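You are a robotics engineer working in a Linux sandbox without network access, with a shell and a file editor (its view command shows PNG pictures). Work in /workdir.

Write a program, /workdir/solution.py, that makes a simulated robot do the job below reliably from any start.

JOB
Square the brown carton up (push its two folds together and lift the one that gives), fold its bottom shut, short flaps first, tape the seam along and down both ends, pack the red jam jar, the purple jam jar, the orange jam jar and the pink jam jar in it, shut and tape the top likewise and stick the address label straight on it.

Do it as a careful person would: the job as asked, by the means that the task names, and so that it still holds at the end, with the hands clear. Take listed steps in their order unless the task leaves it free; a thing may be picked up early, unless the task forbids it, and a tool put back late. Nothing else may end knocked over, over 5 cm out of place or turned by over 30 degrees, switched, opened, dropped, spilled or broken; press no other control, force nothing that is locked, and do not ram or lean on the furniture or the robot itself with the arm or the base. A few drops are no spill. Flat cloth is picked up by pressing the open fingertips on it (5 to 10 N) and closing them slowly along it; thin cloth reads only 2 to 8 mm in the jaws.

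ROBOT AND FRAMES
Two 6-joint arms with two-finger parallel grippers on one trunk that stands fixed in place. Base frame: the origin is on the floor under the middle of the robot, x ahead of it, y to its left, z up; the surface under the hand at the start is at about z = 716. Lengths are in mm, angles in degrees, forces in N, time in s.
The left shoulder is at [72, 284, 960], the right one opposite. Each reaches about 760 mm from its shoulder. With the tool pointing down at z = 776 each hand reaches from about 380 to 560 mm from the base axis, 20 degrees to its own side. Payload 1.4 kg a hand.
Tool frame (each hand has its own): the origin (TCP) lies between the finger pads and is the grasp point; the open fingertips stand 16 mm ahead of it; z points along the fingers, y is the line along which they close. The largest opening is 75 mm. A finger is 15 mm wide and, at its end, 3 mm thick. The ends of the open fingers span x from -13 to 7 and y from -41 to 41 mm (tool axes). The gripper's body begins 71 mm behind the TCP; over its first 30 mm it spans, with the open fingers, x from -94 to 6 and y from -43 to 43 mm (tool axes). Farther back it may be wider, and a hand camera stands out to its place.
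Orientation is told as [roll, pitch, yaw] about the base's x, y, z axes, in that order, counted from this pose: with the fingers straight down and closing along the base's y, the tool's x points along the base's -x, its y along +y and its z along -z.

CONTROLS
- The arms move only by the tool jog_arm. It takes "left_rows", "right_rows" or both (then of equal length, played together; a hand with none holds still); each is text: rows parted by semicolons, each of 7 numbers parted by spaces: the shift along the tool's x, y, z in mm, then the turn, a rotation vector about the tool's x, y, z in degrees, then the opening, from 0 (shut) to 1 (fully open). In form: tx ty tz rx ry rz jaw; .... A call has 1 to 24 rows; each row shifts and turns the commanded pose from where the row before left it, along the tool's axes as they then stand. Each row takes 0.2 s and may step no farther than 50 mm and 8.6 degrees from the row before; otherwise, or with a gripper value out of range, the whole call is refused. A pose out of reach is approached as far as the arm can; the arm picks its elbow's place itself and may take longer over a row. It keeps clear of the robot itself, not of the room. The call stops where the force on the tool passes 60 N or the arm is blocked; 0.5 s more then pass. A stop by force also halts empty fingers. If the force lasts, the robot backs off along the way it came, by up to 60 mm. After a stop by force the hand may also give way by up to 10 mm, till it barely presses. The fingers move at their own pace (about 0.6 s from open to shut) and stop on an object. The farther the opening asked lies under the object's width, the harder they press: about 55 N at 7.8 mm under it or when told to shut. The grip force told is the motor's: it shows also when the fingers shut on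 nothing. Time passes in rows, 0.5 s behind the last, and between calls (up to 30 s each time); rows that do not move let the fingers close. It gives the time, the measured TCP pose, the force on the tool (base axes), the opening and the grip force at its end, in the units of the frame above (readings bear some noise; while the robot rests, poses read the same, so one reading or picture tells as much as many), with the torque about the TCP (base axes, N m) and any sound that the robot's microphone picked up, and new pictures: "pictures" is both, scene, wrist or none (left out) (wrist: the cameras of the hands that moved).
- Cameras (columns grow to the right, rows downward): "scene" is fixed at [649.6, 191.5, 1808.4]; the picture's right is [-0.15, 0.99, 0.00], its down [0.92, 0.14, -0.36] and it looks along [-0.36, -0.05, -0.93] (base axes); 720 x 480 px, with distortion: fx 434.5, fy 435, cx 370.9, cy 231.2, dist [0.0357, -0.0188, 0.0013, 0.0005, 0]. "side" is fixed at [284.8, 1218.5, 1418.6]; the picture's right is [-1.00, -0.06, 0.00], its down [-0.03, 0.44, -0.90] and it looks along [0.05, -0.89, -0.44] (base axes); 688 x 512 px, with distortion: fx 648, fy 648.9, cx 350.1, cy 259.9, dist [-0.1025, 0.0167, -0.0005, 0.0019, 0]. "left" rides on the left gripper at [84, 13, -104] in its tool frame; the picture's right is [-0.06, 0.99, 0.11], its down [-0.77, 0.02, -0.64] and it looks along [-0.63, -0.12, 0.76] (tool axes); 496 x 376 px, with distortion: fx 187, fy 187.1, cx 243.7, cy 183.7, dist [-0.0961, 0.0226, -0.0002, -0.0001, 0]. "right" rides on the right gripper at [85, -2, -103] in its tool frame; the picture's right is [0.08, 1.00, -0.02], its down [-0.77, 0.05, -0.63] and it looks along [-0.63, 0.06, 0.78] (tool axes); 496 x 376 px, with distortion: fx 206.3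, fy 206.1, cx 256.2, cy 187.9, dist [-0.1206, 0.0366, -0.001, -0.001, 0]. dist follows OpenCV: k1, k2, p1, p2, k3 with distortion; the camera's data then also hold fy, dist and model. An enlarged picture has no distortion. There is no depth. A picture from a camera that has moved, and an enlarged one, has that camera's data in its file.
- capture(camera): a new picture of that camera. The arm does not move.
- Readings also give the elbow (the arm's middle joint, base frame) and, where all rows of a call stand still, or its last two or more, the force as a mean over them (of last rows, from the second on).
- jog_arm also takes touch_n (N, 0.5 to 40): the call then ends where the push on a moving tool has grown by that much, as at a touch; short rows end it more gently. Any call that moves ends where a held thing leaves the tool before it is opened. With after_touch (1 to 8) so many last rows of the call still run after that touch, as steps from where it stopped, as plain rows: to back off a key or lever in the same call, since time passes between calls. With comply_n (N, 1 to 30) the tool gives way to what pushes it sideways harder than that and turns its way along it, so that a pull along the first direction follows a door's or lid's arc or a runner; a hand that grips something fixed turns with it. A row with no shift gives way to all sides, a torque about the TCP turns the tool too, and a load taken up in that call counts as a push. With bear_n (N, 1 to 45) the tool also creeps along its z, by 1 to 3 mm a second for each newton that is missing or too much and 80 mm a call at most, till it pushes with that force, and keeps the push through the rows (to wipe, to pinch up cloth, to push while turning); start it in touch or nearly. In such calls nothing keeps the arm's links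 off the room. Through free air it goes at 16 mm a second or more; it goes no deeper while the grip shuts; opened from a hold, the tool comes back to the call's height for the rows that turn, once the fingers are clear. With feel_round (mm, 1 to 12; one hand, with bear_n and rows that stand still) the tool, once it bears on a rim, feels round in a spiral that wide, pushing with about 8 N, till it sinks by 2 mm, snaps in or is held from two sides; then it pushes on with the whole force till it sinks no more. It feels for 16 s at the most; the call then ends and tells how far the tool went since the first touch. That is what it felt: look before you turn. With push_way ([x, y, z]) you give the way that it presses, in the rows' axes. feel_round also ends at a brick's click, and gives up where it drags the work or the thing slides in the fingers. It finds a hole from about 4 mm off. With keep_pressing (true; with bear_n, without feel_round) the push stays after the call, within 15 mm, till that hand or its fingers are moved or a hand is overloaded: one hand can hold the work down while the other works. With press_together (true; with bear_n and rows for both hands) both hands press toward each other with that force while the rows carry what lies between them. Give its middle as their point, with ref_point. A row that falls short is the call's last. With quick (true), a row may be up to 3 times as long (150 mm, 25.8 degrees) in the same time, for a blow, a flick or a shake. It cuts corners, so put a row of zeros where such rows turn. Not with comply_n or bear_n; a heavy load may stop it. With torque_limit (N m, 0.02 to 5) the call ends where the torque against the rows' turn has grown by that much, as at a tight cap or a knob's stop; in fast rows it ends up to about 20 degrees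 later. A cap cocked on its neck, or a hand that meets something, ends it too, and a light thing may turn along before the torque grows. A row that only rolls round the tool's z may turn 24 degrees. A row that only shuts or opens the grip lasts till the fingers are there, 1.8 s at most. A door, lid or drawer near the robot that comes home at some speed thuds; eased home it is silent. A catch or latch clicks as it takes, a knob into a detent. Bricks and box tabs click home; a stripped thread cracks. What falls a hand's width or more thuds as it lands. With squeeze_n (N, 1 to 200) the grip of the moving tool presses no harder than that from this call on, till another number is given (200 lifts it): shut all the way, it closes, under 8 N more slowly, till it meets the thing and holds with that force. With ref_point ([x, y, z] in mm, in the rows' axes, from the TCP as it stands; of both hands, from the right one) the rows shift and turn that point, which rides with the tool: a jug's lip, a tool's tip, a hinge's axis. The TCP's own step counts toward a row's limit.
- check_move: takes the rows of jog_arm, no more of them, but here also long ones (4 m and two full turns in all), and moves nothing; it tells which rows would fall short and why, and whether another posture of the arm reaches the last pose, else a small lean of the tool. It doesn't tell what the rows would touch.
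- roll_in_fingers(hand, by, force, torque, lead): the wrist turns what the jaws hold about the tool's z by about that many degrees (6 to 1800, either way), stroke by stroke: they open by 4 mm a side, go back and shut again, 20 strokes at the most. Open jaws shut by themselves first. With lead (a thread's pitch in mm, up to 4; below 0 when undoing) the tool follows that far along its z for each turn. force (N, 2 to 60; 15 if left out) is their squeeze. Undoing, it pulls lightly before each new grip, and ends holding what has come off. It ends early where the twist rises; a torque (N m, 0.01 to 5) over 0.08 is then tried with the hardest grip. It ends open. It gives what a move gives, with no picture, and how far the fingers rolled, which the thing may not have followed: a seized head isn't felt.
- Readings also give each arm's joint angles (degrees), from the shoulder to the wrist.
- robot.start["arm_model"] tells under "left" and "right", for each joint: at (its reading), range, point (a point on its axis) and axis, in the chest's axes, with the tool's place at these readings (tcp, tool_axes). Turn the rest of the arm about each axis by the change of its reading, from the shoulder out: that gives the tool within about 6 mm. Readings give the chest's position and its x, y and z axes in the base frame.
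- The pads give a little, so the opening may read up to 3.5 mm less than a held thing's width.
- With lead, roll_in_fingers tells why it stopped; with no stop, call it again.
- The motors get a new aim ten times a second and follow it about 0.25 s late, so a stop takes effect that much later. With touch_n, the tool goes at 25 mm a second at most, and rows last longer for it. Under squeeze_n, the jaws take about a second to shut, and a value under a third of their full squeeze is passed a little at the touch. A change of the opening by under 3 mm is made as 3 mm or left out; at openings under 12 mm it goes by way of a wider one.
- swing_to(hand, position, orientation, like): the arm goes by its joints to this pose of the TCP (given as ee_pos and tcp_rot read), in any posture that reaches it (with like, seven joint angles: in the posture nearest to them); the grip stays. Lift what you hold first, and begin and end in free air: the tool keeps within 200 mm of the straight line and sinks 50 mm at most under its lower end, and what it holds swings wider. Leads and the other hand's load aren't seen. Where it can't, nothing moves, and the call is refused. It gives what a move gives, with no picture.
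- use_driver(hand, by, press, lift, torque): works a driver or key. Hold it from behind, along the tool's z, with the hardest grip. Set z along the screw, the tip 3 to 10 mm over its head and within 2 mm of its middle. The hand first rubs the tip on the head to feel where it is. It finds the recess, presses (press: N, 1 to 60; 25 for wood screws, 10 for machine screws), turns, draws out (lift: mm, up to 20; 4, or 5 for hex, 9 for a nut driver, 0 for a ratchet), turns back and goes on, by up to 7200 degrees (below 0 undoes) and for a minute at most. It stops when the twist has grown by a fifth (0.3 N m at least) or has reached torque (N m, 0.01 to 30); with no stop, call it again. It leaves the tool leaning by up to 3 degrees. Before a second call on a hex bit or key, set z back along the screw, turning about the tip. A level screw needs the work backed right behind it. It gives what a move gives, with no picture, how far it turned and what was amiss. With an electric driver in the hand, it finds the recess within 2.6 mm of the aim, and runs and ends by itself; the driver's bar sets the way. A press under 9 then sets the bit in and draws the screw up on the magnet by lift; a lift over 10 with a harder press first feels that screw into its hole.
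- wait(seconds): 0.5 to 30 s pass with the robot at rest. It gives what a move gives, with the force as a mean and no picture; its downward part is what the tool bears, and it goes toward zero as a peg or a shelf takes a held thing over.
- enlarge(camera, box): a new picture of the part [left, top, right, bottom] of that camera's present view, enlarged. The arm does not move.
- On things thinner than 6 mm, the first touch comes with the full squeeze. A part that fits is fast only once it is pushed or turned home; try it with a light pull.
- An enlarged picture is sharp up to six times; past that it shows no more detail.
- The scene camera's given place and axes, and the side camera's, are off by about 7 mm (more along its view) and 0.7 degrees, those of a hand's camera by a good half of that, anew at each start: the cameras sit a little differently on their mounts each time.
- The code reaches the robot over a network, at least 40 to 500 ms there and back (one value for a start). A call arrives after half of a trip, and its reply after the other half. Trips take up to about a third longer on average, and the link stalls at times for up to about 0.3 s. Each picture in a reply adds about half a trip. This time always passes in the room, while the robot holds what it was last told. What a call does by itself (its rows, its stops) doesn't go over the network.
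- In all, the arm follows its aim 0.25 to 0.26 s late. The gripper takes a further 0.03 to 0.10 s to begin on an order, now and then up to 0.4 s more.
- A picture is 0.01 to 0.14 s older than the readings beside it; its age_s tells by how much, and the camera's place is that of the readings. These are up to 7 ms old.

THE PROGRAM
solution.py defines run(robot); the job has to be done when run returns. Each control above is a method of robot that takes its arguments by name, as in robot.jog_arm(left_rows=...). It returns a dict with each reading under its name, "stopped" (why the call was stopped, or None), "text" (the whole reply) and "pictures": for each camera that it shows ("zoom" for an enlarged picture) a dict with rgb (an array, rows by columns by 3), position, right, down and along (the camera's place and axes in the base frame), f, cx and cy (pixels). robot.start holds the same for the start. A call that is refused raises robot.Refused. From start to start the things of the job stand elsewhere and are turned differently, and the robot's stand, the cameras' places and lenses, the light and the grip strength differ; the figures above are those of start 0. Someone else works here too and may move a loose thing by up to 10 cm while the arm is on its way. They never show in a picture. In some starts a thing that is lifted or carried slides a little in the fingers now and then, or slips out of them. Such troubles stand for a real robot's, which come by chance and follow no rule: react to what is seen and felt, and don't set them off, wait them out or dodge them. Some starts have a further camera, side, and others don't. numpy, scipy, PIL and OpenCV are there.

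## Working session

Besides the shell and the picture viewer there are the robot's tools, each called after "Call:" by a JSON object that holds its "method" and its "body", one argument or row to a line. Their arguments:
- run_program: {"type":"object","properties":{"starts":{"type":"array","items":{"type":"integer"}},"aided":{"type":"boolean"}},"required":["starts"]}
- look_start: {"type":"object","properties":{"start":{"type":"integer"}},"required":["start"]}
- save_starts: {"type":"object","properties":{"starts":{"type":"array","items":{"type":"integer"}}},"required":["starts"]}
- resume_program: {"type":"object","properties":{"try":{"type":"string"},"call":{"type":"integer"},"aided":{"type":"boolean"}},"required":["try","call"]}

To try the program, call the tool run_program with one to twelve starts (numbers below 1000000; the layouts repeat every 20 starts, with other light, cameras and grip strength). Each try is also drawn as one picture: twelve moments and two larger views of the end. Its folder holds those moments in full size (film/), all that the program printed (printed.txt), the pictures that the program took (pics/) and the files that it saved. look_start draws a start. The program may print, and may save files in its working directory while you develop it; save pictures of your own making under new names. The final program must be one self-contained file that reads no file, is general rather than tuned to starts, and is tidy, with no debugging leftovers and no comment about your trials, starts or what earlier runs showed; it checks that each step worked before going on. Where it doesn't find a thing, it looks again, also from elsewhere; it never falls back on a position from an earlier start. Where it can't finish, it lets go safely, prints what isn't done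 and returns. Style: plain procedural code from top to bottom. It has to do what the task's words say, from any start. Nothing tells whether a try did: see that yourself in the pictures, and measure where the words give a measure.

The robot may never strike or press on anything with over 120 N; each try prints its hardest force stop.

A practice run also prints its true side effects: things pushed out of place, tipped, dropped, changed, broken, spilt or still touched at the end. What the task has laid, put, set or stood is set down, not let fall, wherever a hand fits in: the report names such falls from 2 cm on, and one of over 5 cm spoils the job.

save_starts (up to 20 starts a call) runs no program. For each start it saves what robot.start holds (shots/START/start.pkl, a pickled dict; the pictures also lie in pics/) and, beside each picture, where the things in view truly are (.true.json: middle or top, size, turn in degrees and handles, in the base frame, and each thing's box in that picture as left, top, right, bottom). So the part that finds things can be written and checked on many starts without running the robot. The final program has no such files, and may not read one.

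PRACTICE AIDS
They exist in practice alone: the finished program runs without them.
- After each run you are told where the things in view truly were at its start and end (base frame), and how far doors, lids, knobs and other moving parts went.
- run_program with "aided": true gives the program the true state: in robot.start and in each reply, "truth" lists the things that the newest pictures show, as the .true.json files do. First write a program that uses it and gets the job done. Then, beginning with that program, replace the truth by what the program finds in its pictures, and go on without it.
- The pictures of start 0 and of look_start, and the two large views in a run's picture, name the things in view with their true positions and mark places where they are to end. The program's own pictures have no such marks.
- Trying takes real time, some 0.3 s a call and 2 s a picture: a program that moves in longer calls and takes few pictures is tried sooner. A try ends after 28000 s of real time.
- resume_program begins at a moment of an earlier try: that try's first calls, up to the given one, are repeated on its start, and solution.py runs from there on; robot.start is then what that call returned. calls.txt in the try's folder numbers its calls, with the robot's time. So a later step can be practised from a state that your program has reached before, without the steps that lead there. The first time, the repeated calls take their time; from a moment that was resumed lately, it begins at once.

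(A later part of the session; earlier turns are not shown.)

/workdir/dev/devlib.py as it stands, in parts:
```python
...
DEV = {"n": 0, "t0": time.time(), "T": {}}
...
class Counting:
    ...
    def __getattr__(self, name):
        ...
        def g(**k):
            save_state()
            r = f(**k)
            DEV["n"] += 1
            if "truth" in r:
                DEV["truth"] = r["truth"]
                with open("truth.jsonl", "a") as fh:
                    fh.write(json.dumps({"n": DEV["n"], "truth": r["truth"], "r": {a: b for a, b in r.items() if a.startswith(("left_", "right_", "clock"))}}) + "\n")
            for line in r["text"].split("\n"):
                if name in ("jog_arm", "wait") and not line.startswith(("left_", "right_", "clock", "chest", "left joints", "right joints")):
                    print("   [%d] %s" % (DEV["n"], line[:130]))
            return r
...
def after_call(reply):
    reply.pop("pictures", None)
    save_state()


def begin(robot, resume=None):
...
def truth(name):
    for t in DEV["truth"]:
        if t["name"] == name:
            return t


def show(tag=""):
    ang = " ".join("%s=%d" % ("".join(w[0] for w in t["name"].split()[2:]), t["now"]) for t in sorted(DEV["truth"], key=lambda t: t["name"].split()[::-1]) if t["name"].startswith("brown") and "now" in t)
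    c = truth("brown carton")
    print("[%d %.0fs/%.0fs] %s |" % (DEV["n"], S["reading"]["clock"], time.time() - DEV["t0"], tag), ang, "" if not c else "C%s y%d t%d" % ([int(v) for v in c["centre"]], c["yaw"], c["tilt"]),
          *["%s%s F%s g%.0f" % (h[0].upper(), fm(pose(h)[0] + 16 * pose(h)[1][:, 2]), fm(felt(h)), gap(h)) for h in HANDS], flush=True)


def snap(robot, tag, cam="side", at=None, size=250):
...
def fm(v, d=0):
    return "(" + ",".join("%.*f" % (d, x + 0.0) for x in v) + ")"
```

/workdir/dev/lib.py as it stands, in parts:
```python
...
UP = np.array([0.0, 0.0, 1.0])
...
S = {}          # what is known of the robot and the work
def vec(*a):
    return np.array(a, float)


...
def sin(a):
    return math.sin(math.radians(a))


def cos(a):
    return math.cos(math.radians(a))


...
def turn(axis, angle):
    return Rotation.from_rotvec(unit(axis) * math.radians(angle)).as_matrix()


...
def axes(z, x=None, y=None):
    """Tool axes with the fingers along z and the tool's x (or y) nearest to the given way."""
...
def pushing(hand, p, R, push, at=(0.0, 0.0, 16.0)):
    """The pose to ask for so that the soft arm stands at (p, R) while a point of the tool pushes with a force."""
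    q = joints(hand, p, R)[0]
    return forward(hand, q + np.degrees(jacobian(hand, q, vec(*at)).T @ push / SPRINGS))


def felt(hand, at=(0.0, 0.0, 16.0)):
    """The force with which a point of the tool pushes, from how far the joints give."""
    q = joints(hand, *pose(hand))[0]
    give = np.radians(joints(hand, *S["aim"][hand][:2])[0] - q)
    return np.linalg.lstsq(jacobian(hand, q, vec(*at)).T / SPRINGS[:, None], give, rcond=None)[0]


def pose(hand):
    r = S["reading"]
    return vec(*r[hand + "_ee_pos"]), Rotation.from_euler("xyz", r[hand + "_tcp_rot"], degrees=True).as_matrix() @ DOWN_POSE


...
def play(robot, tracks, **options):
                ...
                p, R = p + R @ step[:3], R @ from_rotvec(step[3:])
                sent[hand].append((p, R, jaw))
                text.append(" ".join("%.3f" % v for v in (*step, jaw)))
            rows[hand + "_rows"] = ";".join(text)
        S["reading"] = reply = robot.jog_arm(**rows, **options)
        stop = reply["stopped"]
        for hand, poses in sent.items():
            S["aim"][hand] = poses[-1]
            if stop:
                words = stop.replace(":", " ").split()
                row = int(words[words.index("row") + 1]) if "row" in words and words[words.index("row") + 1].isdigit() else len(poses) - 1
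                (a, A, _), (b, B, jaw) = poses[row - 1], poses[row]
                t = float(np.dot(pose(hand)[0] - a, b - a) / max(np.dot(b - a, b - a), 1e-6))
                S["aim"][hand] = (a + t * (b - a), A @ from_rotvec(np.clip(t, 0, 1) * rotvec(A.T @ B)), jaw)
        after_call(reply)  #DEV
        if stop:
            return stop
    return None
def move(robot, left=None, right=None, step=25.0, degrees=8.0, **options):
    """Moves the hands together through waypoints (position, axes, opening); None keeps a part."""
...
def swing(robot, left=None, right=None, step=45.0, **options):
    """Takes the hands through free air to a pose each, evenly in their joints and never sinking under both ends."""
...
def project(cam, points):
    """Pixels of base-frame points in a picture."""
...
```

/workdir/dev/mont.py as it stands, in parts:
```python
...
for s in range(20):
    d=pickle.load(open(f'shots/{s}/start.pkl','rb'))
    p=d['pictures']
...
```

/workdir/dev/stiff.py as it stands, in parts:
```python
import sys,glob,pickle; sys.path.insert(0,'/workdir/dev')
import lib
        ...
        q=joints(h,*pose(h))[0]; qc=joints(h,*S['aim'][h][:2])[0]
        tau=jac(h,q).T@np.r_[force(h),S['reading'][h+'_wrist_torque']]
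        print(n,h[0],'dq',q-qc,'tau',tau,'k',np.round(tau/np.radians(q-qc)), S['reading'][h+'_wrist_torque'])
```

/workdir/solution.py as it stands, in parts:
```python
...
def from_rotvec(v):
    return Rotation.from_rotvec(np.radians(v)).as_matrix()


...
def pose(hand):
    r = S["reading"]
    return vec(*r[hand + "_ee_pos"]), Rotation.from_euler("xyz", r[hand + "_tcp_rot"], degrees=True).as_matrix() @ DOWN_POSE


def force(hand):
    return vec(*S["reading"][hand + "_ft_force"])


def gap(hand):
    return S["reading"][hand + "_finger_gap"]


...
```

View /workdir/out/a.png

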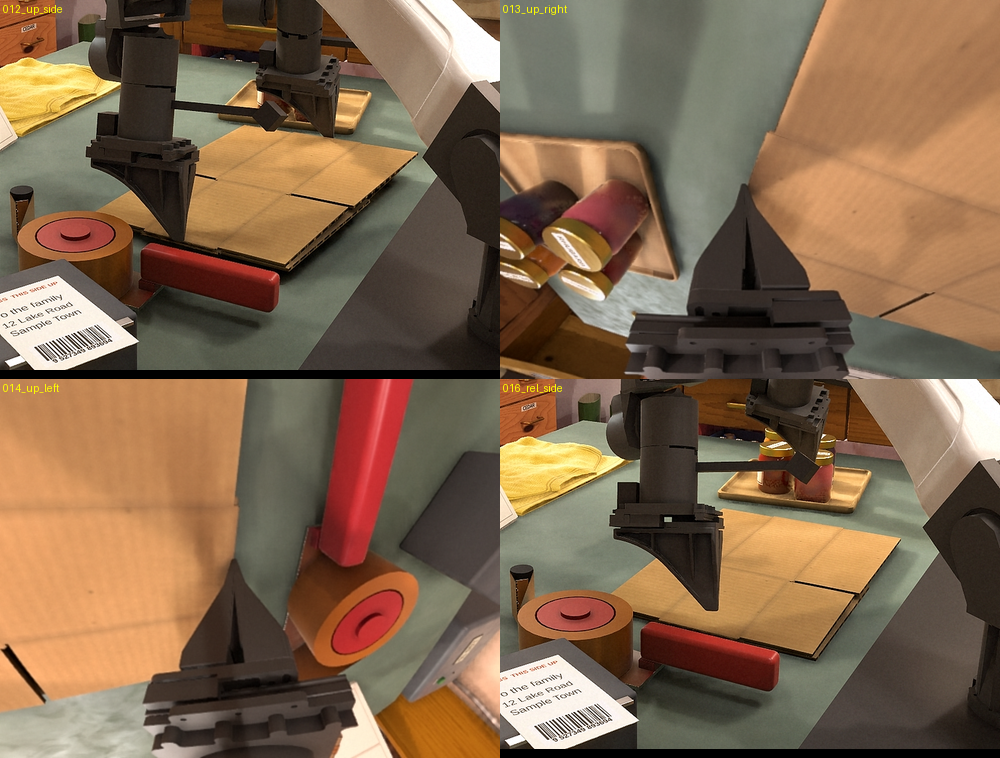

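```bash
cd /workdir; python3 - <<'E'
s=open('dev/lib.py').read()
s=s.replace('''            if stop:
                words''','''            if stop and "measured one" in stop:
                S["aim"][hand] = (*pose(hand), poses[-1][2])
            elif stop:
                words''')
open('dev/lib.py','w').write(s)
s=open('dev/devlib.py').read()
s=s.replace('"%s=%d" % (','"%s=%g" % (').replace('''and "now" in t)''','''and "now" in t and abs(t["now"]) > 0.9)''').replace('"left joints", "right joints"','"left joints", "right joints", "stops so"')
open('dev/devlib.py','w').write(s)
E
cat > dev/e3.py <<'E'
def run(robot):
    robot=begin(robot)
    zt=724
    c=vec(413,-35,zt); u=vec(cos(-88),sin(-88),0); v=np.cross(UP,u)
    def tip(p,R): return p-R@vec(0,0,16)
    first=True
    for tl,zl,tr,zr in ((22,0,18,7),(22,0,18,10),(22,-1,0,2),(0,0,0,2),(22,0,18,13)):
        RL=axes(-UP*cos(tl)+u*sin(tl),x=-v)
        RR=axes(-UP*cos(tr)-u*sin(tr),x=-v)
        pl=c-u*110; pr=c+u*260
        if first: swing(robot,left=(tip(pl+UP*100,RL),RL,0.0),right=(tip(pr+UP*100,RR),RR,0.0))
        first=False
        move(robot,left=(tip(pl+UP*(zl-2),RL),RL),right=(tip(pr+UP*zr,RR),RR),step=15)
        pl=c-u*100; pr=c+u*250
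        for F in (4,27):
            move(robot,left=pushing('left',tip(pl+UP*zl,RL),RL,u*F),right=pushing('right',tip(pr+UP*zr,RR),RR,-u*F),step=12)
            show('push %d'%F)
        print([ (t['axis'][2]) for t in DEV['truth'] if 'left' in t['name'] and 'flap' in t['name']])
        w=truth('brown carton left wall')
        if w['now']>5: break
        t=truth('brown carton'); c=vec(*t['centre'][:2],zt); u=vec(cos(t['yaw']),sin(t['yaw']),0); v=np.cross(UP,u)
    snap(robot,'up','side',c+u*75,300)
    move(robot,right=(tip(pr+UP*40+u*10,RR),RR),left=(tip(pl+UP*100-u*10,RL),RL))
    show('released')
    snap(robot,'rel','side',c-u*100-v*80,70)
    snap(robot,'rel','side',c+u*75-v*100,90)
E
./mk dev/e3.py
```

```text
(no output)
```

Call:
{"method": "run_program", "body": {
  "starts": [17],
  "aided": true
}}

```text
start 17: the program ran to its end; ended at 38 s after 20 calls; force stops 0; side effects: none; picture: runs/008_start17/film.png
truly, at the start (base frame, mm): brown carton middle [413.0, -35.0, 726.0], turned -88.0 degrees; jam jar middle [502.0, -402.0, 765.0], turned 76.0 degrees; brown carton inside top [371.0, -36.0, 803.0], turned -88.0 degrees; jam jar middle [464.0, -479.0, 765.0], turned 95.0 degrees; jam jar middle [534.0, -497.0, 765.0], turned -80.0 degrees; jam jar middle [436.0, -386.0, 765.0], turned 14.0 degrees; address label middle [367.0, 360.0, 799.0], turned -115.0 degrees; label feeder middle [390.0, 349.0, 762.0], turned -115.0 degrees; hand towel middle [302.0, -889.0, 885.0], its own corners [[166.0, -1126.0, 885.0], [464.0, -1102.0, 885.0], [433.0, -661.0, 885.0], [135.0, -684.0, 885.0]], 100% lying open; soap bar drawer middle [328.0, -824.0, 780.0], slid to 0.0 (shut 0.0, open 270.0); red tape gun middle [424.0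, 184.0, 753.0], turned 2.0 degrees; jar tray middle [482.0, -443.0, 730.0], turned -171.0 degrees; brown carton left bottom flap middle [330.0, -13.0, 732.0], turned to 0.0 degrees (shut 90.0, open 0.0)
truly, at the end (base frame, mm): brown carton middle [415.0, -16.0, 726.0], turned -92.0 degrees; jam jar middle [502.0, -402.0, 765.0], turned 76.0 degrees; brown carton inside top [373.0, -15.0, 803.0], turned -92.0 degrees; jam jar middle [464.0, -479.0, 765.0], turned 95.0 degrees; jam jar middle [534.0, -497.0, 765.0], turned -80.0 degrees; jam jar middle [436.0, -386.0, 765.0], turned 14.0 degrees; address label middle [367.0, 360.0, 799.0], turned -115.0 degrees; brown carton right wall middle [409.0, -191.0, 729.0], turned to 2.0 degrees (shut 90.0, open 0.0); brown carton back wall middle [410.0, -166.0, 735.0], turned to 178.0 degrees (shut 90.0, open 0.0); brown carton right bottom flap middle [327.0, -189.0, 729.0], turned to 0.0 degrees (shut 90.0, open 0.0); red tape gun middle [423.0, 209.0, 753.0], turned 8.0 degrees; brown carton left wall middle [416.0, 9.0, 732.0], turned to 2.0 degrees (shut 90.0, open 0.0); brown carton back bottom flap middle [324.0, -163.0, 735.0], turned to 0.0 degrees (shut 90.0, open 0.0); brown carton back top flap middle [497.0, -169.0, 735.0], turned to 0.0 degrees (shut 90.0, open 0.0); brown carton left top flap middle [498.0, 6.0, 732.0], turned to 0.0 degrees (shut 90.0, open 0.0); brown carton left bottom flap middle [334.0, 11.0, 732.0], turned to 0.0 degrees (shut 90.0, open 0.0)
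truly, parts that move: soap bar drawer slides from 0 (shut) to 270 (open) mm: 0 at the start, 0 to 0 on the way, 0 at the end; brown carton left bottom flap turns from 90 (shut) to 0 (open) degrees: 0 at the start, 0 to 0 on the way, 0 at the end; brown carton right wall turns from 90 (shut) to 0 (open) degrees: 2 at the start, 2 to 2 on the way, 2 at the end; brown carton left wall turns from 90 (shut) to 0 (open) degrees: 2 at the start, 2 to 2 on the way, 2 at the end; brown carton back wall turns from 90 (shut) to 0 (open) degrees: 178 at the start, 178 to 178 on the way, 178 at the end; brown carton right bottom flap turns from 90 (shut) to 0 (open) degrees: -0 at the start, -0 to -0 on the way, 0 at the end; brown carton left top flap turns from 90 (shut) to 0 (open) degrees: 0 at the start, 0 to 0 on the way, 0 at the end; brown carton back top flap turns from 90 (shut) to 0 (open) degrees: 0 at the start, 0 to 0 on the way, 0 at the end
[3 6s/6s] push 4 | bw=178 lw=2 rw=2 C[412, -21, 726] y-88 t0 L(414,47,732) F(-0,-1,0) g0 R(419,-269,735) F(0,1,-1) g0
[4 9s/9s] push 27 | bw=178 lw=2 rw=2 C[412, -8, 726] y-89 t0 L(414,-59,801) F(-0,0,0) g0 R(390,-165,776) F(-0,0,0) g0
[-0.03]
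[6 13s/15s] push 4 | bw=178 lw=2 rw=2 C[411, 8, 726] y-88 t0 L(415,72,733) F(-0,0,0) g0 R(414,-242,737) F(0,1,0) g0
[7 15s/17s] push 27 | bw=178 lw=2 rw=2 C[411, 13, 726] y-88 t0 L(410,-28,798) F(0,-1,-0) g0 R(392,-141,781) F(0,1,-1) g0
[-0.03, 0.03]
[9 19s/23s] push 4 | bw=178 lw=2 rw=2 C[412, 14, 729] y-89 t2 L(410,98,735) F(0,-2,-3) g0 R(420,-227,733) F(0,2,-4) g0
[10 22s/26s] push 27 | bw=178 lw=2 rw=2 C[416, 44, 726] y-92 t0 L(412,-4,793) F(-0,-1,-0) g0 R(414,-101,757) F(0,1,-1) g0
[-0.03]
[12 26s/32s] push 4 | bw=178 lw=2 rw=2 C[416, 34, 729] y-92 t2 L(423,129,727) F(-0,-1,-0) g0 R(409,-190,733) F(0,1,-2) g0
[13 29s/36s] push 27 | bw=178 lw=2 rw=2 C[415, -13, 726] y-92 t0 L(425,-9,772) F(-0,-1,-0) g0 R(422,-65,765) F(0,0,-0) g0
[-0.03, 0.03]
[15 33s/41s] push 4 | bw=178 lw=2 rw=2 C[415, -16, 726] y-92 t0 L(420,70,731) F(-0,-0,0) g0 R(406,-247,743) F(0,1,-1) g0
[16 36s/43s] push 27 | bw=178 lw=2 rw=2 C[415, -16, 726] y-92 t0 L(408,-34,791) F(-0,0,0) g0 R(391,-149,784) F(-0,1,-0) g0
[0.03, -0.03]
[18 38s/47s] released | bw=178 lw=2 rw=2 C[415, -16, 726] y-92 t0 L(419,97,821) F(0,1,1) g0 R(404,-272,761) F(0,-1,1) g0
```

```bash
cd /workdir; ./v 3 500
```

```text
(no output)
```

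View /workdir/out/a.png

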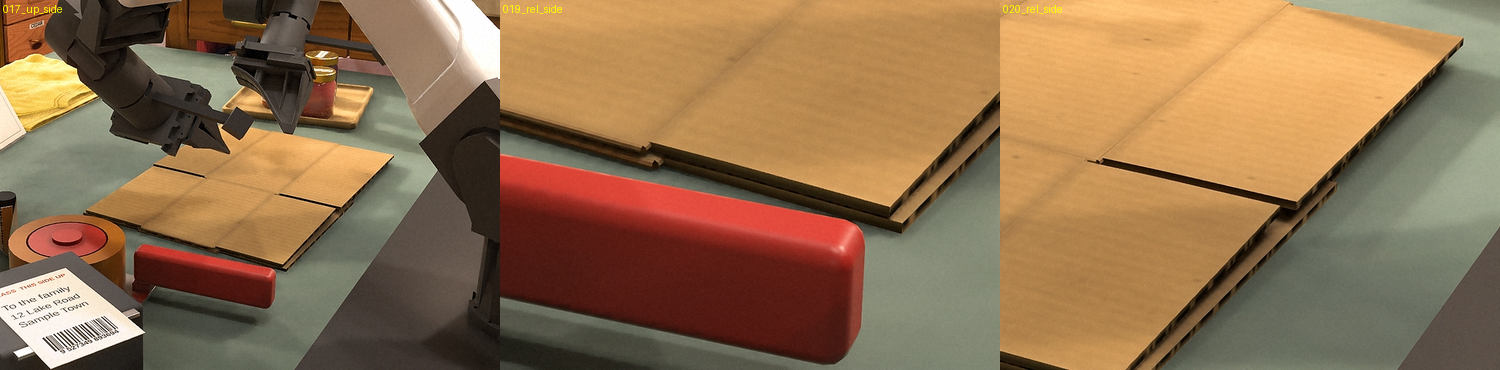

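```bash
cd /workdir; cat > dev/maps.py <<'E'
import sys,json,pickle; sys.path.insert(0,'/workdir/dev')
from lib import *
from PIL import Image
def things(s):
    T={}
    for c in ('scene','side','left','right'):
        try: t=json.load(open(f'/workdir/shots/{s}/pics/000_{c}.true.json'))['things']
        except: continue
        for x in t: T[(x['name'],str(x.get('centre')))]=x
    return list(T.values())
def table(s): return [t for t in things(s) if t['name']=='brown carton inside'][0]['top'][2]-78.5
if __name__=='__main__':
    outs=[]
    for s in range(20):
        cam=pickle.load(open(f'shots/{s}/start.pkl','rb'))['pictures']['scene']
        y,x=np.meshgrid(np.arange(720,-720,-4),np.arange(960,40,-4))
        uv=project(cam,np.stack([x,y,0*x+table(s)],-1).reshape(-1,3)).reshape(*x.shape,2).astype(np.float32)
        o=cv2.remap(cam['rgb'],uv[...,0],uv[...,1],cv2.INTER_AREA)
        for k in range(200,960,200): o[(960-k)//4,::3]=(255,255,0)
        for k in range(-600,700,300): o[::3,(720-k)//4]=(255,255,0)
        cv2.putText(o,str(s),(5,20),0,.6,(255,255,255),2)
        outs.append(o)
    Image.fromarray(np.vstack([np.hstack(outs[i:i+4]) for i in range(0,20,4)])).save('out/a.png')
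E
python3 dev/maps.py
```

```text
(no output)
```

View /workdir/out/a.png

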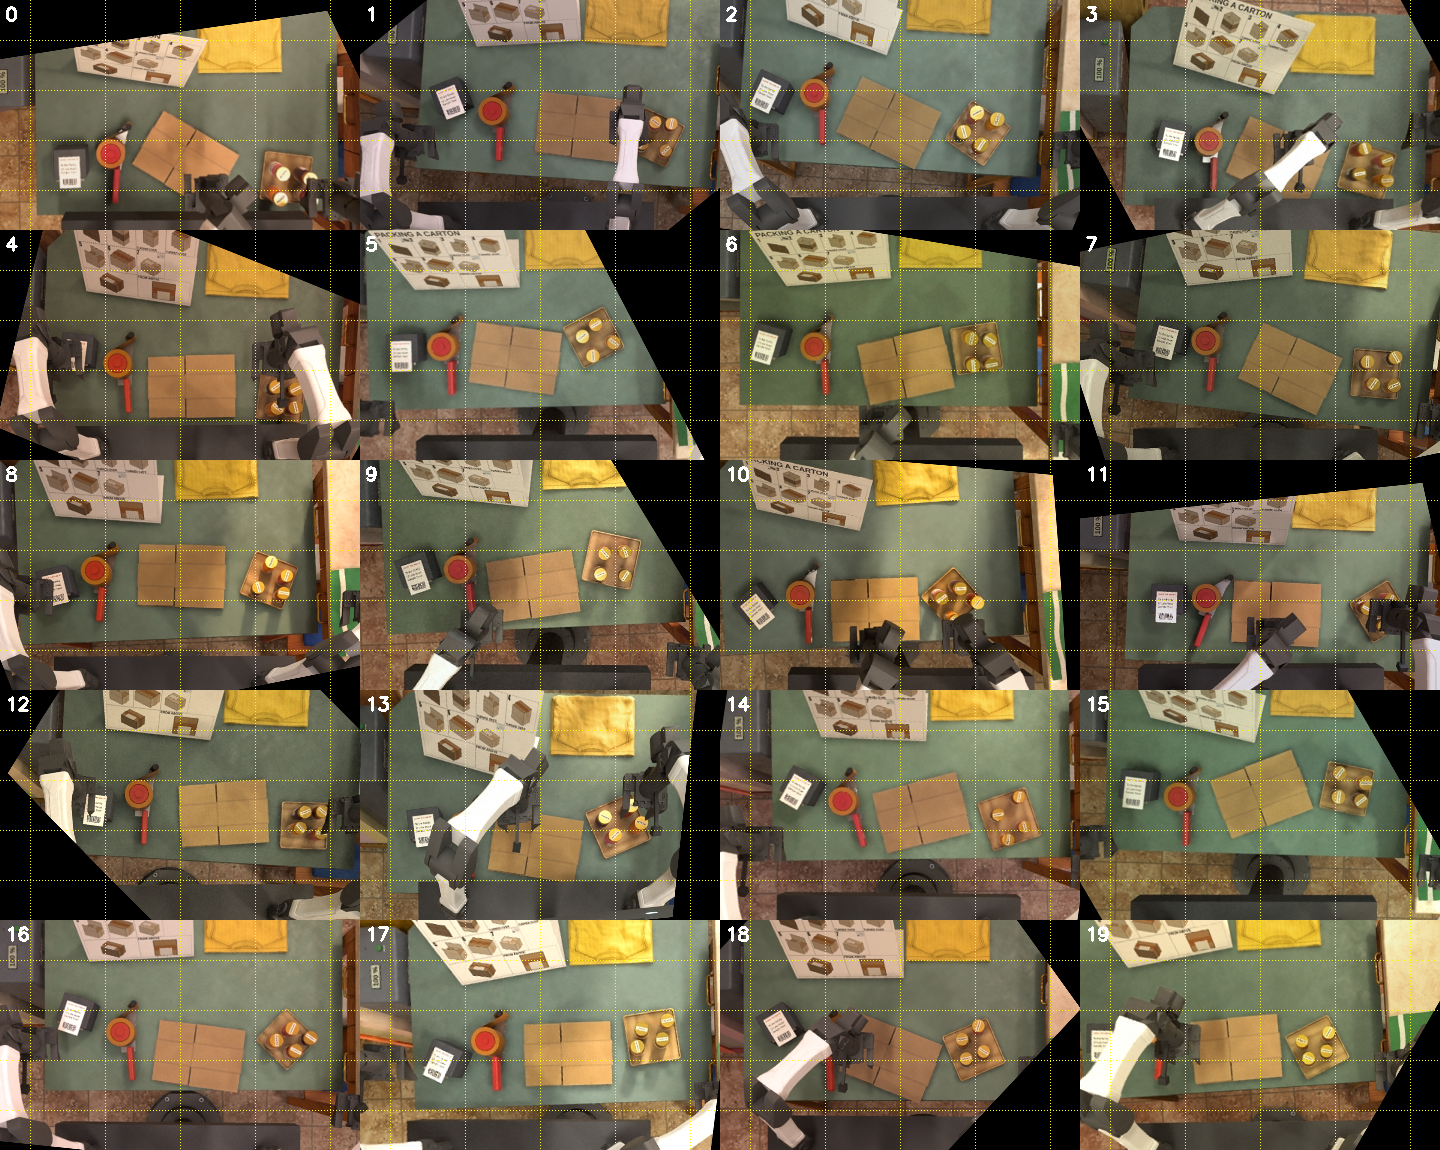

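```bash
cd /workdir; cat > dev/geo.py <<'E'
from maps import *
import collections
np.set_printoptions(precision=1,suppress=True)
D=collections.defaultdict(list)
for s in range(20):
    T=things(s); c=[t for t in T if t['name']=='brown carton']
    if not c: continue
    c=c[0]; R=turn(UP,c['yaw'])
    for t in T:
        if t['name'].startswith('brown') and 'pivot' in t:
            D[t['name']].append(np.r_[R.T@(vec(*t['centre'])-c['centre']),R.T@(vec(*t['pivot'])-c['centre'])])
for k,v in sorted(D.items()): print(k,len(v),np.mean(v,0))
E
python3 dev/geo.py
cat > dev/e4.py <<'E'
def tip(p,R,at=(0,0,16)): return p-R@vec(*at)
def tipz(h): return (pose(h)[0]+16*pose(h)[1][:,2])[2]
def run(robot):
    robot=begin(robot)
    zt=728
    c=vec(348,9,zt); u=vec(cos(-93),sin(-93),0); v=np.cross(UP,u)
    RL=axes(-UP*cos(8)+v*sin(8),x=-v)
    RR=axes(-UP*cos(20)-u*sin(20),x=-v)
    A=(7,0,16)
    pl=c+u*25+v*140; pr=c+u*262+v*25
    swing(robot,left=(tip(pl+UP*100,RL,A),RL,0.0),right=(tip(pr+UP*100,RR),RR,0.0))
    move(robot,left=(tip(pl-UP*8,RL,A),RL),right=(tip(pr+UP*25,RR),RR),step=15)
    z0=pose('left')[0][2]; show('table')
    a=S['aim']['left'][0].copy(); a[2]=z0+8
    move(robot,left=(a,),step=5); print(pose('left')[0][2]-z0)
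    a[2]+=7-(pose('left')[0][2]-z0)
    move(robot,left=(a-v*30,),step=5); print(pose('left')[0][2]-z0); show('against')
    p=pose('left')[0]; p[2]=z0+3.5
    move(robot,left=pushing('left',p,RL,-UP*10),step=5); print(pose('left')[0][2]-z0); show('pressed')
    snap(robot,'lip','side',pl-v*25,60)
    c=c-v*8; pr=pr-v*8
    move(robot,right=[(tip(pr,RR),),(tip(pr-u*30,RR),)],step=6); show('pushed')
    hinge=c+u*99+v*25
    for a0 in range(0,45,15):
        move(robot,right=[(tip(hinge+132*(u*cos(a)+UP*sin(a)),RR),) for a in range(a0+5,a0+16,5)],step=8)
        show('arc %d'%(a0+15)); print(fm(felt('right'),1))
    snap(robot,'up','side',c+u*75,300)
    move(robot,right=(S['aim']['right'][0]+u*90,))
    show('released')
    robot.wait(seconds=3); show('later')
E
./mk dev/e4.py
```

```text
brown carton back bottom flap 9 [149.7 -86.5   9.  149.6 -48.2   9. ]
brown carton back top flap 5 [149.7  86.4   9.  149.7  48.2   9. ]
brown carton back wall 9 [149.7  -0.1   9.  249.7  -0.3   7.2]
brown carton front bottom flap 7 [ -0.1 -86.3   0.   -0.2 -48.2   0. ]
brown carton front top flap 4 [ 0.3 86.2  0.   0.2 47.9  0. ]
brown carton left bottom flap 10 [-25.3 -82.5   6.5 -25.4 -44.3   6.5]
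brown carton left top flap 5 [-25.   82.5   6.4 -24.9  44.5   6.4]
brown carton left wall 7 [-25.3   0.    6.4  49.7  -0.1   7.4]
brown carton right bottom flap 8 [174.9 -82.4   2.8 175.  -44.2   2.8]
brown carton right top flap 2 [174.8  82.8   2.5 174.9  45.1   2.5]
brown carton right wall 4 [175.1   0.2   2.5  99.8  -0.1   1.5]
```

Call:
{"method": "run_program", "body": {
  "starts": [11],
  "aided": true
}}

```text
start 11: the program ran to its end; ended at 25 s after 13 calls; force stops 0; side effects: jam carton left top is still touched; picture: runs/009_start11/film.png
truly, at the start (base frame, mm): brown carton middle [348.0, 9.0, 730.0], turned -93.0 degrees; jam jar middle [367.0, -402.0, 765.0], turned 61.0 degrees; brown carton inside top [306.0, 11.0, 807.0], turned -93.0 degrees; jam jar middle [301.0, -464.0, 765.0], turned 128.0 degrees; jam jar middle [327.0, -524.0, 765.0], turned -150.0 degrees; jam jar middle [400.0, -490.0, 765.0], turned -28.0 degrees; address label middle [375.0, 349.0, 803.0], turned -93.0 degrees; brown carton left bottom flap middle [267.0, 38.0, 736.0], turned to 0.0 degrees (shut 90.0, open 0.0); brown carton front bottom flap middle [261.0, 13.0, 730.0], turned to 0.0 degrees (shut 90.0, open 0.0); brown carton left wall middle [349.0, 34.0, 736.0], turned to 2.0 degrees (shut 90.0, open 0.0); brown carton back bottom flap middle [253.0, -136.0, 739.0], turned to 0.0 degrees (shut 90.0, open 0.0); jar tray middle [350.0, -479.0, 734.0], turned -149.0 degrees; brown carton back wall middle [340.0, -141.0, 739.0], turned to 178.0 degrees (shut 90.0, open 0.0); brown carton right bottom flap middle [256.0, -162.0, 732.0], turned to -0.0 degrees (shut 90.0, open 0.0); brown carton left top flap middle [431.0,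 29.0, 736.0], turned to 0.0 degrees (shut 90.0, open 0.0); brown carton front top flap middle [434.0, 4.0, 730.0], turned to 0.0 degrees (shut 90.0, open 0.0)
truly, at the end (base frame, mm): brown carton middle [327.0, 16.0, 730.0], turned -88.0 degrees; jam jar middle [367.0, -402.0, 765.0], turned 61.0 degrees; brown carton inside top [285.0, 15.0, 807.0], turned -88.0 degrees; jam jar middle [301.0, -464.0, 765.0], turned 128.0 degrees; jam jar middle [327.0, -524.0, 765.0], turned -150.0 degrees; jam jar middle [400.0, -490.0, 765.0], turned -28.0 degrees; address label middle [375.0, 349.0, 803.0], turned -93.0 degrees; brown carton front top flap middle [413.0, 19.0, 730.0], turned to 0.1 degrees (shut 90.0, open 0.0); brown carton left top flap middle [408.0, 44.0, 736.0], turned to 0.3 degrees (shut 90.0, open 0.0); brown carton left wall middle [326.0, 41.0, 736.0], turned to 2.0 degrees (shut 90.0, open 0.0); brown carton back top flap middle [418.0, -130.0, 739.0], turned to 0.0 degrees (shut 90.0, open 0.0); brown carton back wall middle [332.0, -134.0, 739.0], turned to 178.0 degrees (shut 90.0, open 0.0); brown carton front bottom flap middle [241.0, 13.0, 730.0], turned to 0.0 degrees (shut 90.0, open 0.0); brown carton left bottom flap middle [244.0, 38.0, 736.0], turned to 0.0 degrees (shut 90.0, open 0.0); brown carton right wall middle [333.0, -159.0, 732.0], turned to 2.0 degrees (shut 90.0, open 0.0); brown carton right top flap middle [415.0, -156.0, 732.0], turned to 0.0 degrees (shut 90.0, open 0.0)
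truly, parts that move: brown carton left bottom flap turns from 90 (shut) to 0 (open) degrees: 0 at the start, 0 to 0 on the way, 0 at the end; brown carton front bottom flap turns from 90 (shut) to 0 (open) degrees: 0 at the start, 0 to 0 on the way, 0 at the end; brown carton left wall turns from 90 (shut) to 0 (open) degrees: 2 at the start, 2 to 2 on the way, 2 at the end; brown carton back bottom flap turns from 90 (shut) to 0 (open) degrees: 0 at the start, 0 to 0 on the way, 0 at the end; brown carton back wall turns from 90 (shut) to 0 (open) degrees: 178 at the start, 178 to 178 on the way, 178 at the end; brown carton right bottom flap turns from 90 (shut) to 0 (open) degrees: -0 at the start, -0 to -0 on the way, -0 at the end; brown carton left top flap turns from 90 (shut) to 0 (open) degrees: 0 at the start, 0 to 0.4 on the way, 0.3 at the end; brown carton front top flap turns from 90 (shut) to 0 (open) degrees: 0 at the start, 0 to 0.1 on the way, 0.1 at the end
   !! LIMIT call 1 left 7 / 8 [491.2 -23.5 844.8] [-35.7  76.2  13.8  83.3  85.7 -32.5] -29.3
   [1] left hand out of reach, approached as far as the arm can: row 8 (row 8: the arm can't take that pose from this posture; short by 4
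   !! LIMIT call 2 left 0 / 8 [491.2 -23.5 831.3] [-35.7  77.6  13.8  81.9  85.7 -32.5] -26.2
[2 4s/4s] table | bw=178 lw=2 rw=2 C[348, 9, 730] y-93 t0 L(454,-20,741) F(-5,5,0) g0 R(360,-255,754) F(-0,1,-1) g0
   !! LIMIT call 3 left 5 / 6 [491.2 -23.5 765. ] [-35.7  84.7  13.8  74.8  85.7 -32.5] -16.0
16.899999999999977
   !! LIMIT call 4 left 0 / 7 [486.9 -23.3 763.6] [-35.9  84.8  13.8  74.7  85.7 -32.7] -12.3
7.5
[4 8s/8s] against | bw=178 lw=2 rw=2 C[348, 9, 730] y-93 t0 L(424,-17,749) F(-2,4,1) g0 R(360,-255,754) F(-0,1,-1) g0
0.2999999999999545
[5 11s/13s] pressed | bw=178 lw=2 rw=2 C[334, 6, 730] y-88 t0 L(390,-8,741) F(-2,3,-6) g0 R(360,-256,754) F(-0,1,-1) g0
[7 14s/19s] pushed | bw=178 lw=2 rw=2 C[329, 14, 730] y-87 t0 L(385,0,741) F(-2,2,-7) g0 R(352,-235,727) F(0,3,-2) g0
[8 16s/22s] arc 15 | bw=178 lw=2 rw=2 C[327, 16, 730] y-88 t0 L(383,2,741) F(-1,2,-7) g0 R(352,-221,759) F(0,0,1) g0
(0.0,0.4,1.5)
[9 18s/24s] arc 30 | bw=178 lw=2 rw=2 C[327, 16, 730] y-88 t0 L(383,2,741) F(-1,2,-7) g0 R(353,-209,791) F(-0,0,1) g0
(-0.0,0.3,1.3)
[10 19s/27s] arc 45 | bw=178 lw=2 rw=2 C[327, 16, 730] y-88 t0 L(383,1,741) F(-1,2,-7) g0 R(354,-186,819) F(-0,0,1) g0
(-0.0,0.1,1.1)
[12 21s/31s] released | bw=178 lw=2 rw=2 C[327, 16, 730] y-88 t0 L(383,1,741) F(-1,2,-7) g0 R(351,-274,821) F(-0,0,0) g0
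[13 21s/36s] later | bw=178 lw=2 rw=2 C[327, 16, 730] y-88 t0 L(383,1,741) F(-1,2,-7) g0 R(351,-274,821) F(-0,0,0) g0
```

```bash
cd /workdir; ./v 2 600
```

```text
(no output)
```

View /workdir/out/a.png

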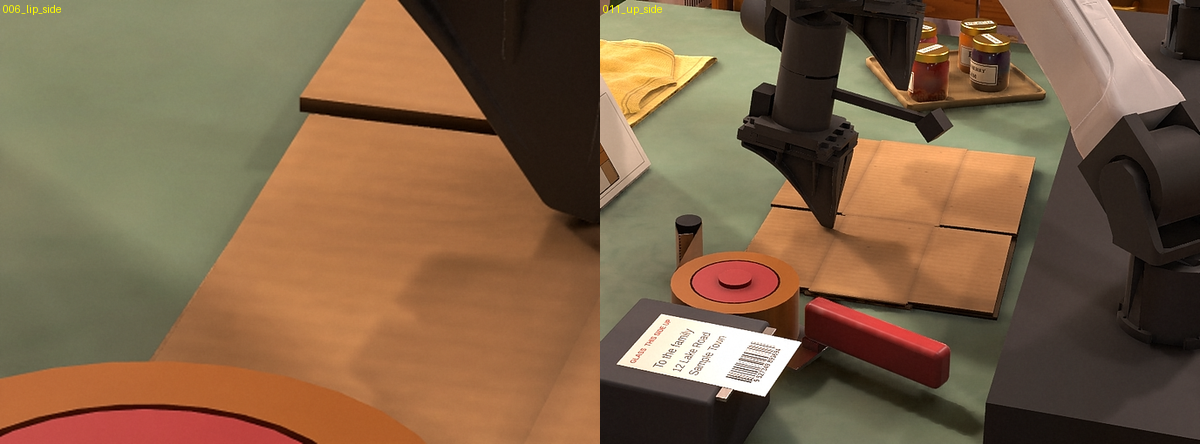

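```bash
cd /workdir; cat > dev/dry.py <<'E'
"""Runs solution.py on an ideal stand-in, to find reach problems and typos."""
import sys,os,pickle,json,re,glob,io,contextlib,shutil
import numpy as np
sys.path.insert(0,'/workdir'); import solution as M
from scipy.spatial.transform import Rotation
src=open('/workdir/solution.py').read()
m=re.search(r"begin\(robot, *\('(\w+)', *(\d+)\)\)",src)
s=int(m.group(1).split('start')[1]) if m else int(sys.argv[1])
st=pickle.load(open(f'/workdir/shots/{s%20}/start.pkl','rb'))
sys.path.insert(0,'/workdir/dev'); from maps import things
tr=things(s%20)
if m:
    for l in open(f'/workdir/runs/{m.group(1)}/truth.jsonl'):
        d=json.loads(l)
        if d['n']<=int(m.group(2)): tr=list({**{t['name']+(str(i) if t['name']=='jam jar' else ''):t for i,t in enumerate(tr)},**{t['name']:t for t in d['truth'] if t['name']!='jam jar'}}.values())
class Fake:
    class Refused(Exception): pass
    start=dict(st,truth=tr); cur=None; t=0
    def rep(s):
        r={'stopped':None,'text':'','clock':s.t,'truth':tr}
        if s.cur is None: s.cur={h:list(M.S['aim'][h]) for h in M.HANDS}
        for h,(p,R,j) in s.cur.items():
            r[h+'_ee_pos']=list(p); r[h+'_tcp_rot']=list(Rotation.from_matrix(R@M.DOWN_POSE).as_euler('xyz',degrees=True)); r[h+'_ft_force']=[0,0,0]; r[h+'_finger_gap']=j*75; r[h+'_wrist_torque']=[0,0,0]
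        return r
    def jog_arm(s,**k):
        s.rep()
        for h in M.HANDS:
            rows=k.get(h+'_rows')
            if rows:
                n=len(rows.split(';'))
                for row in rows.split(';'):
                    v=np.array(row.split(),float); p,R,_=s.cur[h]
                    assert np.linalg.norm(v[:3])<=50 and np.linalg.norm(v[3:6])<=8.6 and 0<=v[6]<=1,row
                    s.cur[h]=[p+R@v[:3],R@M.from_rotvec(v[3:6]),v[6]]
        s.t+=1+.2*n
        return s.rep()
    def wait(s,seconds): s.t+=seconds; return s.rep()
    def capture(s,camera): return {'text':'','pictures':st['pictures'],'truth':tr}
    def enlarge(s,camera,box): return {'text':'','pictures':{'zoom':st['pictures'][camera]},'truth':tr}
shutil.rmtree('/tmp/dry',ignore_errors=True); os.makedirs('/tmp/dry'); os.chdir('/tmp/dry')
import warnings; warnings.simplefilter('ignore')
f=Fake(); b=io.StringIO()
try:
    with contextlib.redirect_stdout(b): M.run(f)
finally:
    print('\n'.join(l for l in b.getvalue().split('\n') if '!!' in l or l.startswith('#'))); print('dry time',round(f.t))
E
cat > dev/e4.py <<'E'
def tip(p,R,at=(0,0,16)): return p-R@vec(*at)
def run(robot):
    robot=begin(robot)
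    zt=726
    c=vec(490,56,zt); u=vec(cos(-92),sin(-92),0); v=np.cross(UP,u)
    RL=axes(-UP*cos(28)+v*sin(28),x=-u)
    RR=axes(-UP-u*0.3+v*0.1,x=-v)
    pl=c+u*25-v*140; pr=c+u*262-v*25
    swing(robot,left=(tip(pl+UP*100,RL),RL,0.0),right=(tip(pr+UP*100,RR),RR,0.0))
    move(robot,left=(tip(pl-UP*8,RL),RL),right=(tip(pr+UP*25,RR),RR),step=15)
    z0=pose('left')[0][2]; show('table')
    a=S['aim']['left'][0].copy(); a[2]=z0+8
    move(robot,left=(a+v*4,),step=5); print(pose('left')[0][2]-z0)
    a[2]+=5.5-(pose('left')[0][2]-z0)
    move(robot,left=(a+v*30,),step=5); print(pose('left')[0][2]-z0); show('against')
    p=pose('left')[0]; p[2]=z0+2
    move(robot,left=pushing('left',p,RL,-UP*10),step=5); print(pose('left')[0][2]-z0); show('pressed')
    snap(robot,'lip','left')
    c=c+v*8; pr=pr+v*8
    move(robot,right=[(tip(pr-UP*3,RR),),(tip(pr-u*35-UP*3,RR),)],step=6); show('pushed')
    hinge=c+u*99-v*30
    for a0 in range(0,45,15):
        move(robot,right=[(tip(hinge+125*(u*cos(a)+UP*sin(a)),RR),) for a in range(a0+5,a0+16,5)],step=8)
        show('arc %d'%(a0+15)); print(fm(felt('right'),1))
    snap(robot,'up','side',c+u*75,300)
    move(robot,right=(S['aim']['right'][0]+u*90,))
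    show('released')
    robot.wait(seconds=3); show('later')
E
./mk dev/e4.py; python3 dev/dry.py 8
```

```text
dry time 27
```

Call:
{"method": "run_program", "body": {
  "starts": [8],
  "aided": true
}}

```text
start 8: the program ran to its end; ended at 26 s after 13 calls; force stops 0; side effects: none; picture: runs/010_start8/film.png
truly, at the start (base frame, mm): brown carton middle [490.0, 56.0, 728.0], turned -92.0 degrees; jam jar middle [404.0, -410.0, 764.0], turned 81.0 degrees; brown carton inside top [448.0, 58.0, 805.0], turned -92.0 degrees; jam jar middle [425.0, -314.0, 764.0], turned 14.0 degrees; jam jar middle [522.0, -363.0, 764.0], turned -23.0 degrees; jam jar middle [469.0, -422.0, 764.0], turned -18.0 degrees; address label middle [417.0, 453.0, 802.0], turned -76.0 degrees; hand towel middle [326.0, -770.0, 887.0], its own corners [[190.0, -1007.0, 887.0], [488.0, -983.0, 887.0], [457.0, -541.0, 887.0], [159.0, -565.0, 887.0]], 100% lying open; soap bar drawer middle [352.0, -704.0, 782.0], slid to 0.0 (shut 0.0, open 270.0); label feeder middle [442.0, 459.0, 764.0], turned -76.0 degrees; red tape gun middle [457.0, 305.0, 755.0], turned -5.0 degrees; jar tray middle [469.0, -369.0, 733.0], turned -112.0 degrees; brown carton left bottom flap middle [408.0, 84.0, 735.0], turned to 0.0 degrees (shut 90.0, open 0.0)
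truly, at the end (base frame, mm): jam jar middle [404.0, -410.0, 764.0], turned 81.0 degrees; brown carton inside top [461.0, 87.0, 805.0], turned -83.0 degrees; jam jar middle [425.0, -314.0, 764.0], turned 14.0 degrees; jam jar middle [522.0, -363.0, 764.0], turned -23.0 degrees; jam jar middle [469.0, -422.0, 764.0], turned -18.0 degrees; address label middle [417.0, 453.0, 802.0], turned -76.0 degrees; brown carton front bottom flap middle [417.0, 81.0, 728.0], turned to 0.2 degrees (shut 90.0, open 0.0); brown carton left bottom flap middle [418.0, 106.0, 735.0], turned to 0.2 degrees (shut 90.0, open 0.0); brown carton back bottom flap middle [436.0, -68.0, 737.0], turned to 0.0 degrees (shut 90.0, open 0.0); brown carton right bottom flap middle [443.0, -92.0, 731.0], turned to 0.0 degrees (shut 90.0, open 0.0); brown carton left wall middle [500.0, 117.0, 735.0], turned to 2.0 degrees (shut 90.0, open 0.0); jar tray middle [469.0, -369.0, 733.0], turned -112.0 degrees; brown carton back wall middle [522.0, -57.0, 737.0], turned to 178.0 degrees (shut 90.0, open 0.0); brown carton right wall middle [525.0, -82.0, 731.0], turned to 2.0 degrees (shut 90.0, open 0.0); brown carton right top flap middle [607.0, -71.0, 731.0], turned to -0.2 degrees (shut 90.0, open 0.0); brown carton front top flap middle [589.0, 103.0, 728.0], turned to -0.1 degrees (shut 90.0, open 0.0)
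truly, parts that move: soap bar drawer slides from 0 (shut) to 270 (open) mm: 0 at the start, 0 to 0 on the way, 0 at the end; brown carton left bottom flap turns from 90 (shut) to 0 (open) degrees: 0 at the start, 0 to 1.5 on the way, 0.2 at the end; brown carton front bottom flap turns from 90 (shut) to 0 (open) degrees: 0 at the start, -1.2 to 0.2 on the way, 0.2 at the end; brown carton right wall turns from 90 (shut) to 0 (open) degrees: 2 at the start, 2 to 2 on the way, 2 at the end; brown carton right bottom flap turns from 90 (shut) to 0 (open) degrees: -0 at the start, -0 to -0 on the way, 0 at the end; brown carton back wall turns from 90 (shut) to 0 (open) degrees: 178 at the start, 178 to 178 on the way, 178 at the end; brown carton back bottom flap turns from 90 (shut) to 0 (open) degrees: 0 at the start, 0 to 0 on the way, 0 at the end; brown carton right top flap turns from 90 (shut) to 0 (open) degrees: -0 at the start, -0.2 to -0 on the way, -0.2 at the end
[2 5s/5s] table | bw=178 lw=2 rw=2 C[490, 56, 728] y-92 t0 L(348,36,721) F(1,0,-2) g0 R(457,-204,754) F(-0,0,-1) g0
5.7999999999999545
10.200000000000045
[4 8s/9s] against | bw=178 lw=2 rw=2 C[494, 55, 728] y-92 t0 L(378,35,731) F(1,0,-2) g0 R(457,-204,754) F(-0,0,-1) g0
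7.7000000000000455
[5 11s/12s] pressed | bw=178 lw=2 rw=2 C[495, 55, 728] y-92 t0 L(377,35,729) F(2,-0,-14) g0 R(457,-204,754) F(-0,0,-1) g0
[7 14s/18s] pushed | bw=178 lw=2 rw=2  L(377,35,729) F(2,-0,-14) g0 R(460,-200,727) F(1,6,-5) g0
[8 16s/21s] arc 15 | bw=178 lw=2 rw=2  L(376,37,730) F(3,-0,-15) g0 R(461,-191,745) F(-1,4,3) g0
(-1.1,4.1,3.5)
[9 18s/25s] arc 30 | bw=178 lw=2 rw=2  L(378,40,730) F(2,-1,-15) g0 R(462,-184,777) F(-1,5,2) g0
(-0.9,5.3,2.1)
[10 20s/28s] arc 45 | fbf=-1.2 lbf=1.5 bw=178 lw=2 rw=2  L(378,48,729) F(1,-1,-14) g0 R(467,-167,801) F(-2,6,3) g0
(-1.5,5.6,2.6)
[12 22s/33s] released | bw=178 lw=2 rw=2  L(372,45,719) F(1,-1,-10) g0 R(459,-221,810) F(-0,-0,2) g0
[13 22s/36s] later | bw=178 lw=2 rw=2  L(372,45,719) F(1,-1,-10) g0 R(459,-221,810) F(-0,-0,2) g0
```

```bash
cd /workdir; ./v 2 600
```

```text
(no output)
```

View /workdir/out/a.png

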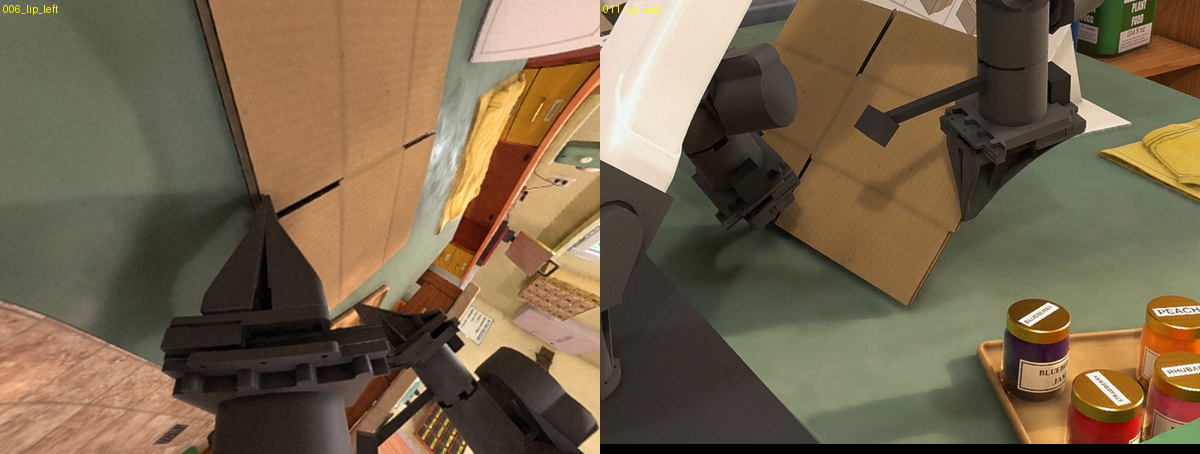

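```bash
cd /workdir; cat > dev/e5.py <<'E'
def tip(p,R,at=(0,0,16)): return p-R@vec(*at)
def run(robot):
    robot=begin(robot,('010_start8',5))
    zt=721
    c=vec(490,55,zt); u=vec(cos(-92),sin(-92),0); v=np.cross(UP,u)
    RR=axes(-UP-u*0.5+v*0.1,x=-v)
    pr=c+u*262-v*108
    move(robot,right=[(tip(pr+UP*25,RR),RR),(tip(pr-UP*1,RR),),(tip(pr-u*35-UP*1,RR),)],step=10); show('pushed')
    snap(robot,'lip','right')
    hinge=c+u*99-v*108
    for a0 in range(0,40,10):
        move(robot,right=[(tip(hinge+120*(u*cos(a)+UP*sin(a)),RR),) for a in range(a0+5,a0+11,5)],step=8)
        show('arc %d'%(a0+10)); print(fm(felt('right'),1))
    snap(robot,'up','side',c+u*75,300)
    move(robot,right=(S['aim']['right'][0]+u*70,))
    show('released')
    robot.wait(seconds=3); show('later')
E
./mk dev/e5.py; python3 dev/dry.py 8
```

```text
dry time 16
```

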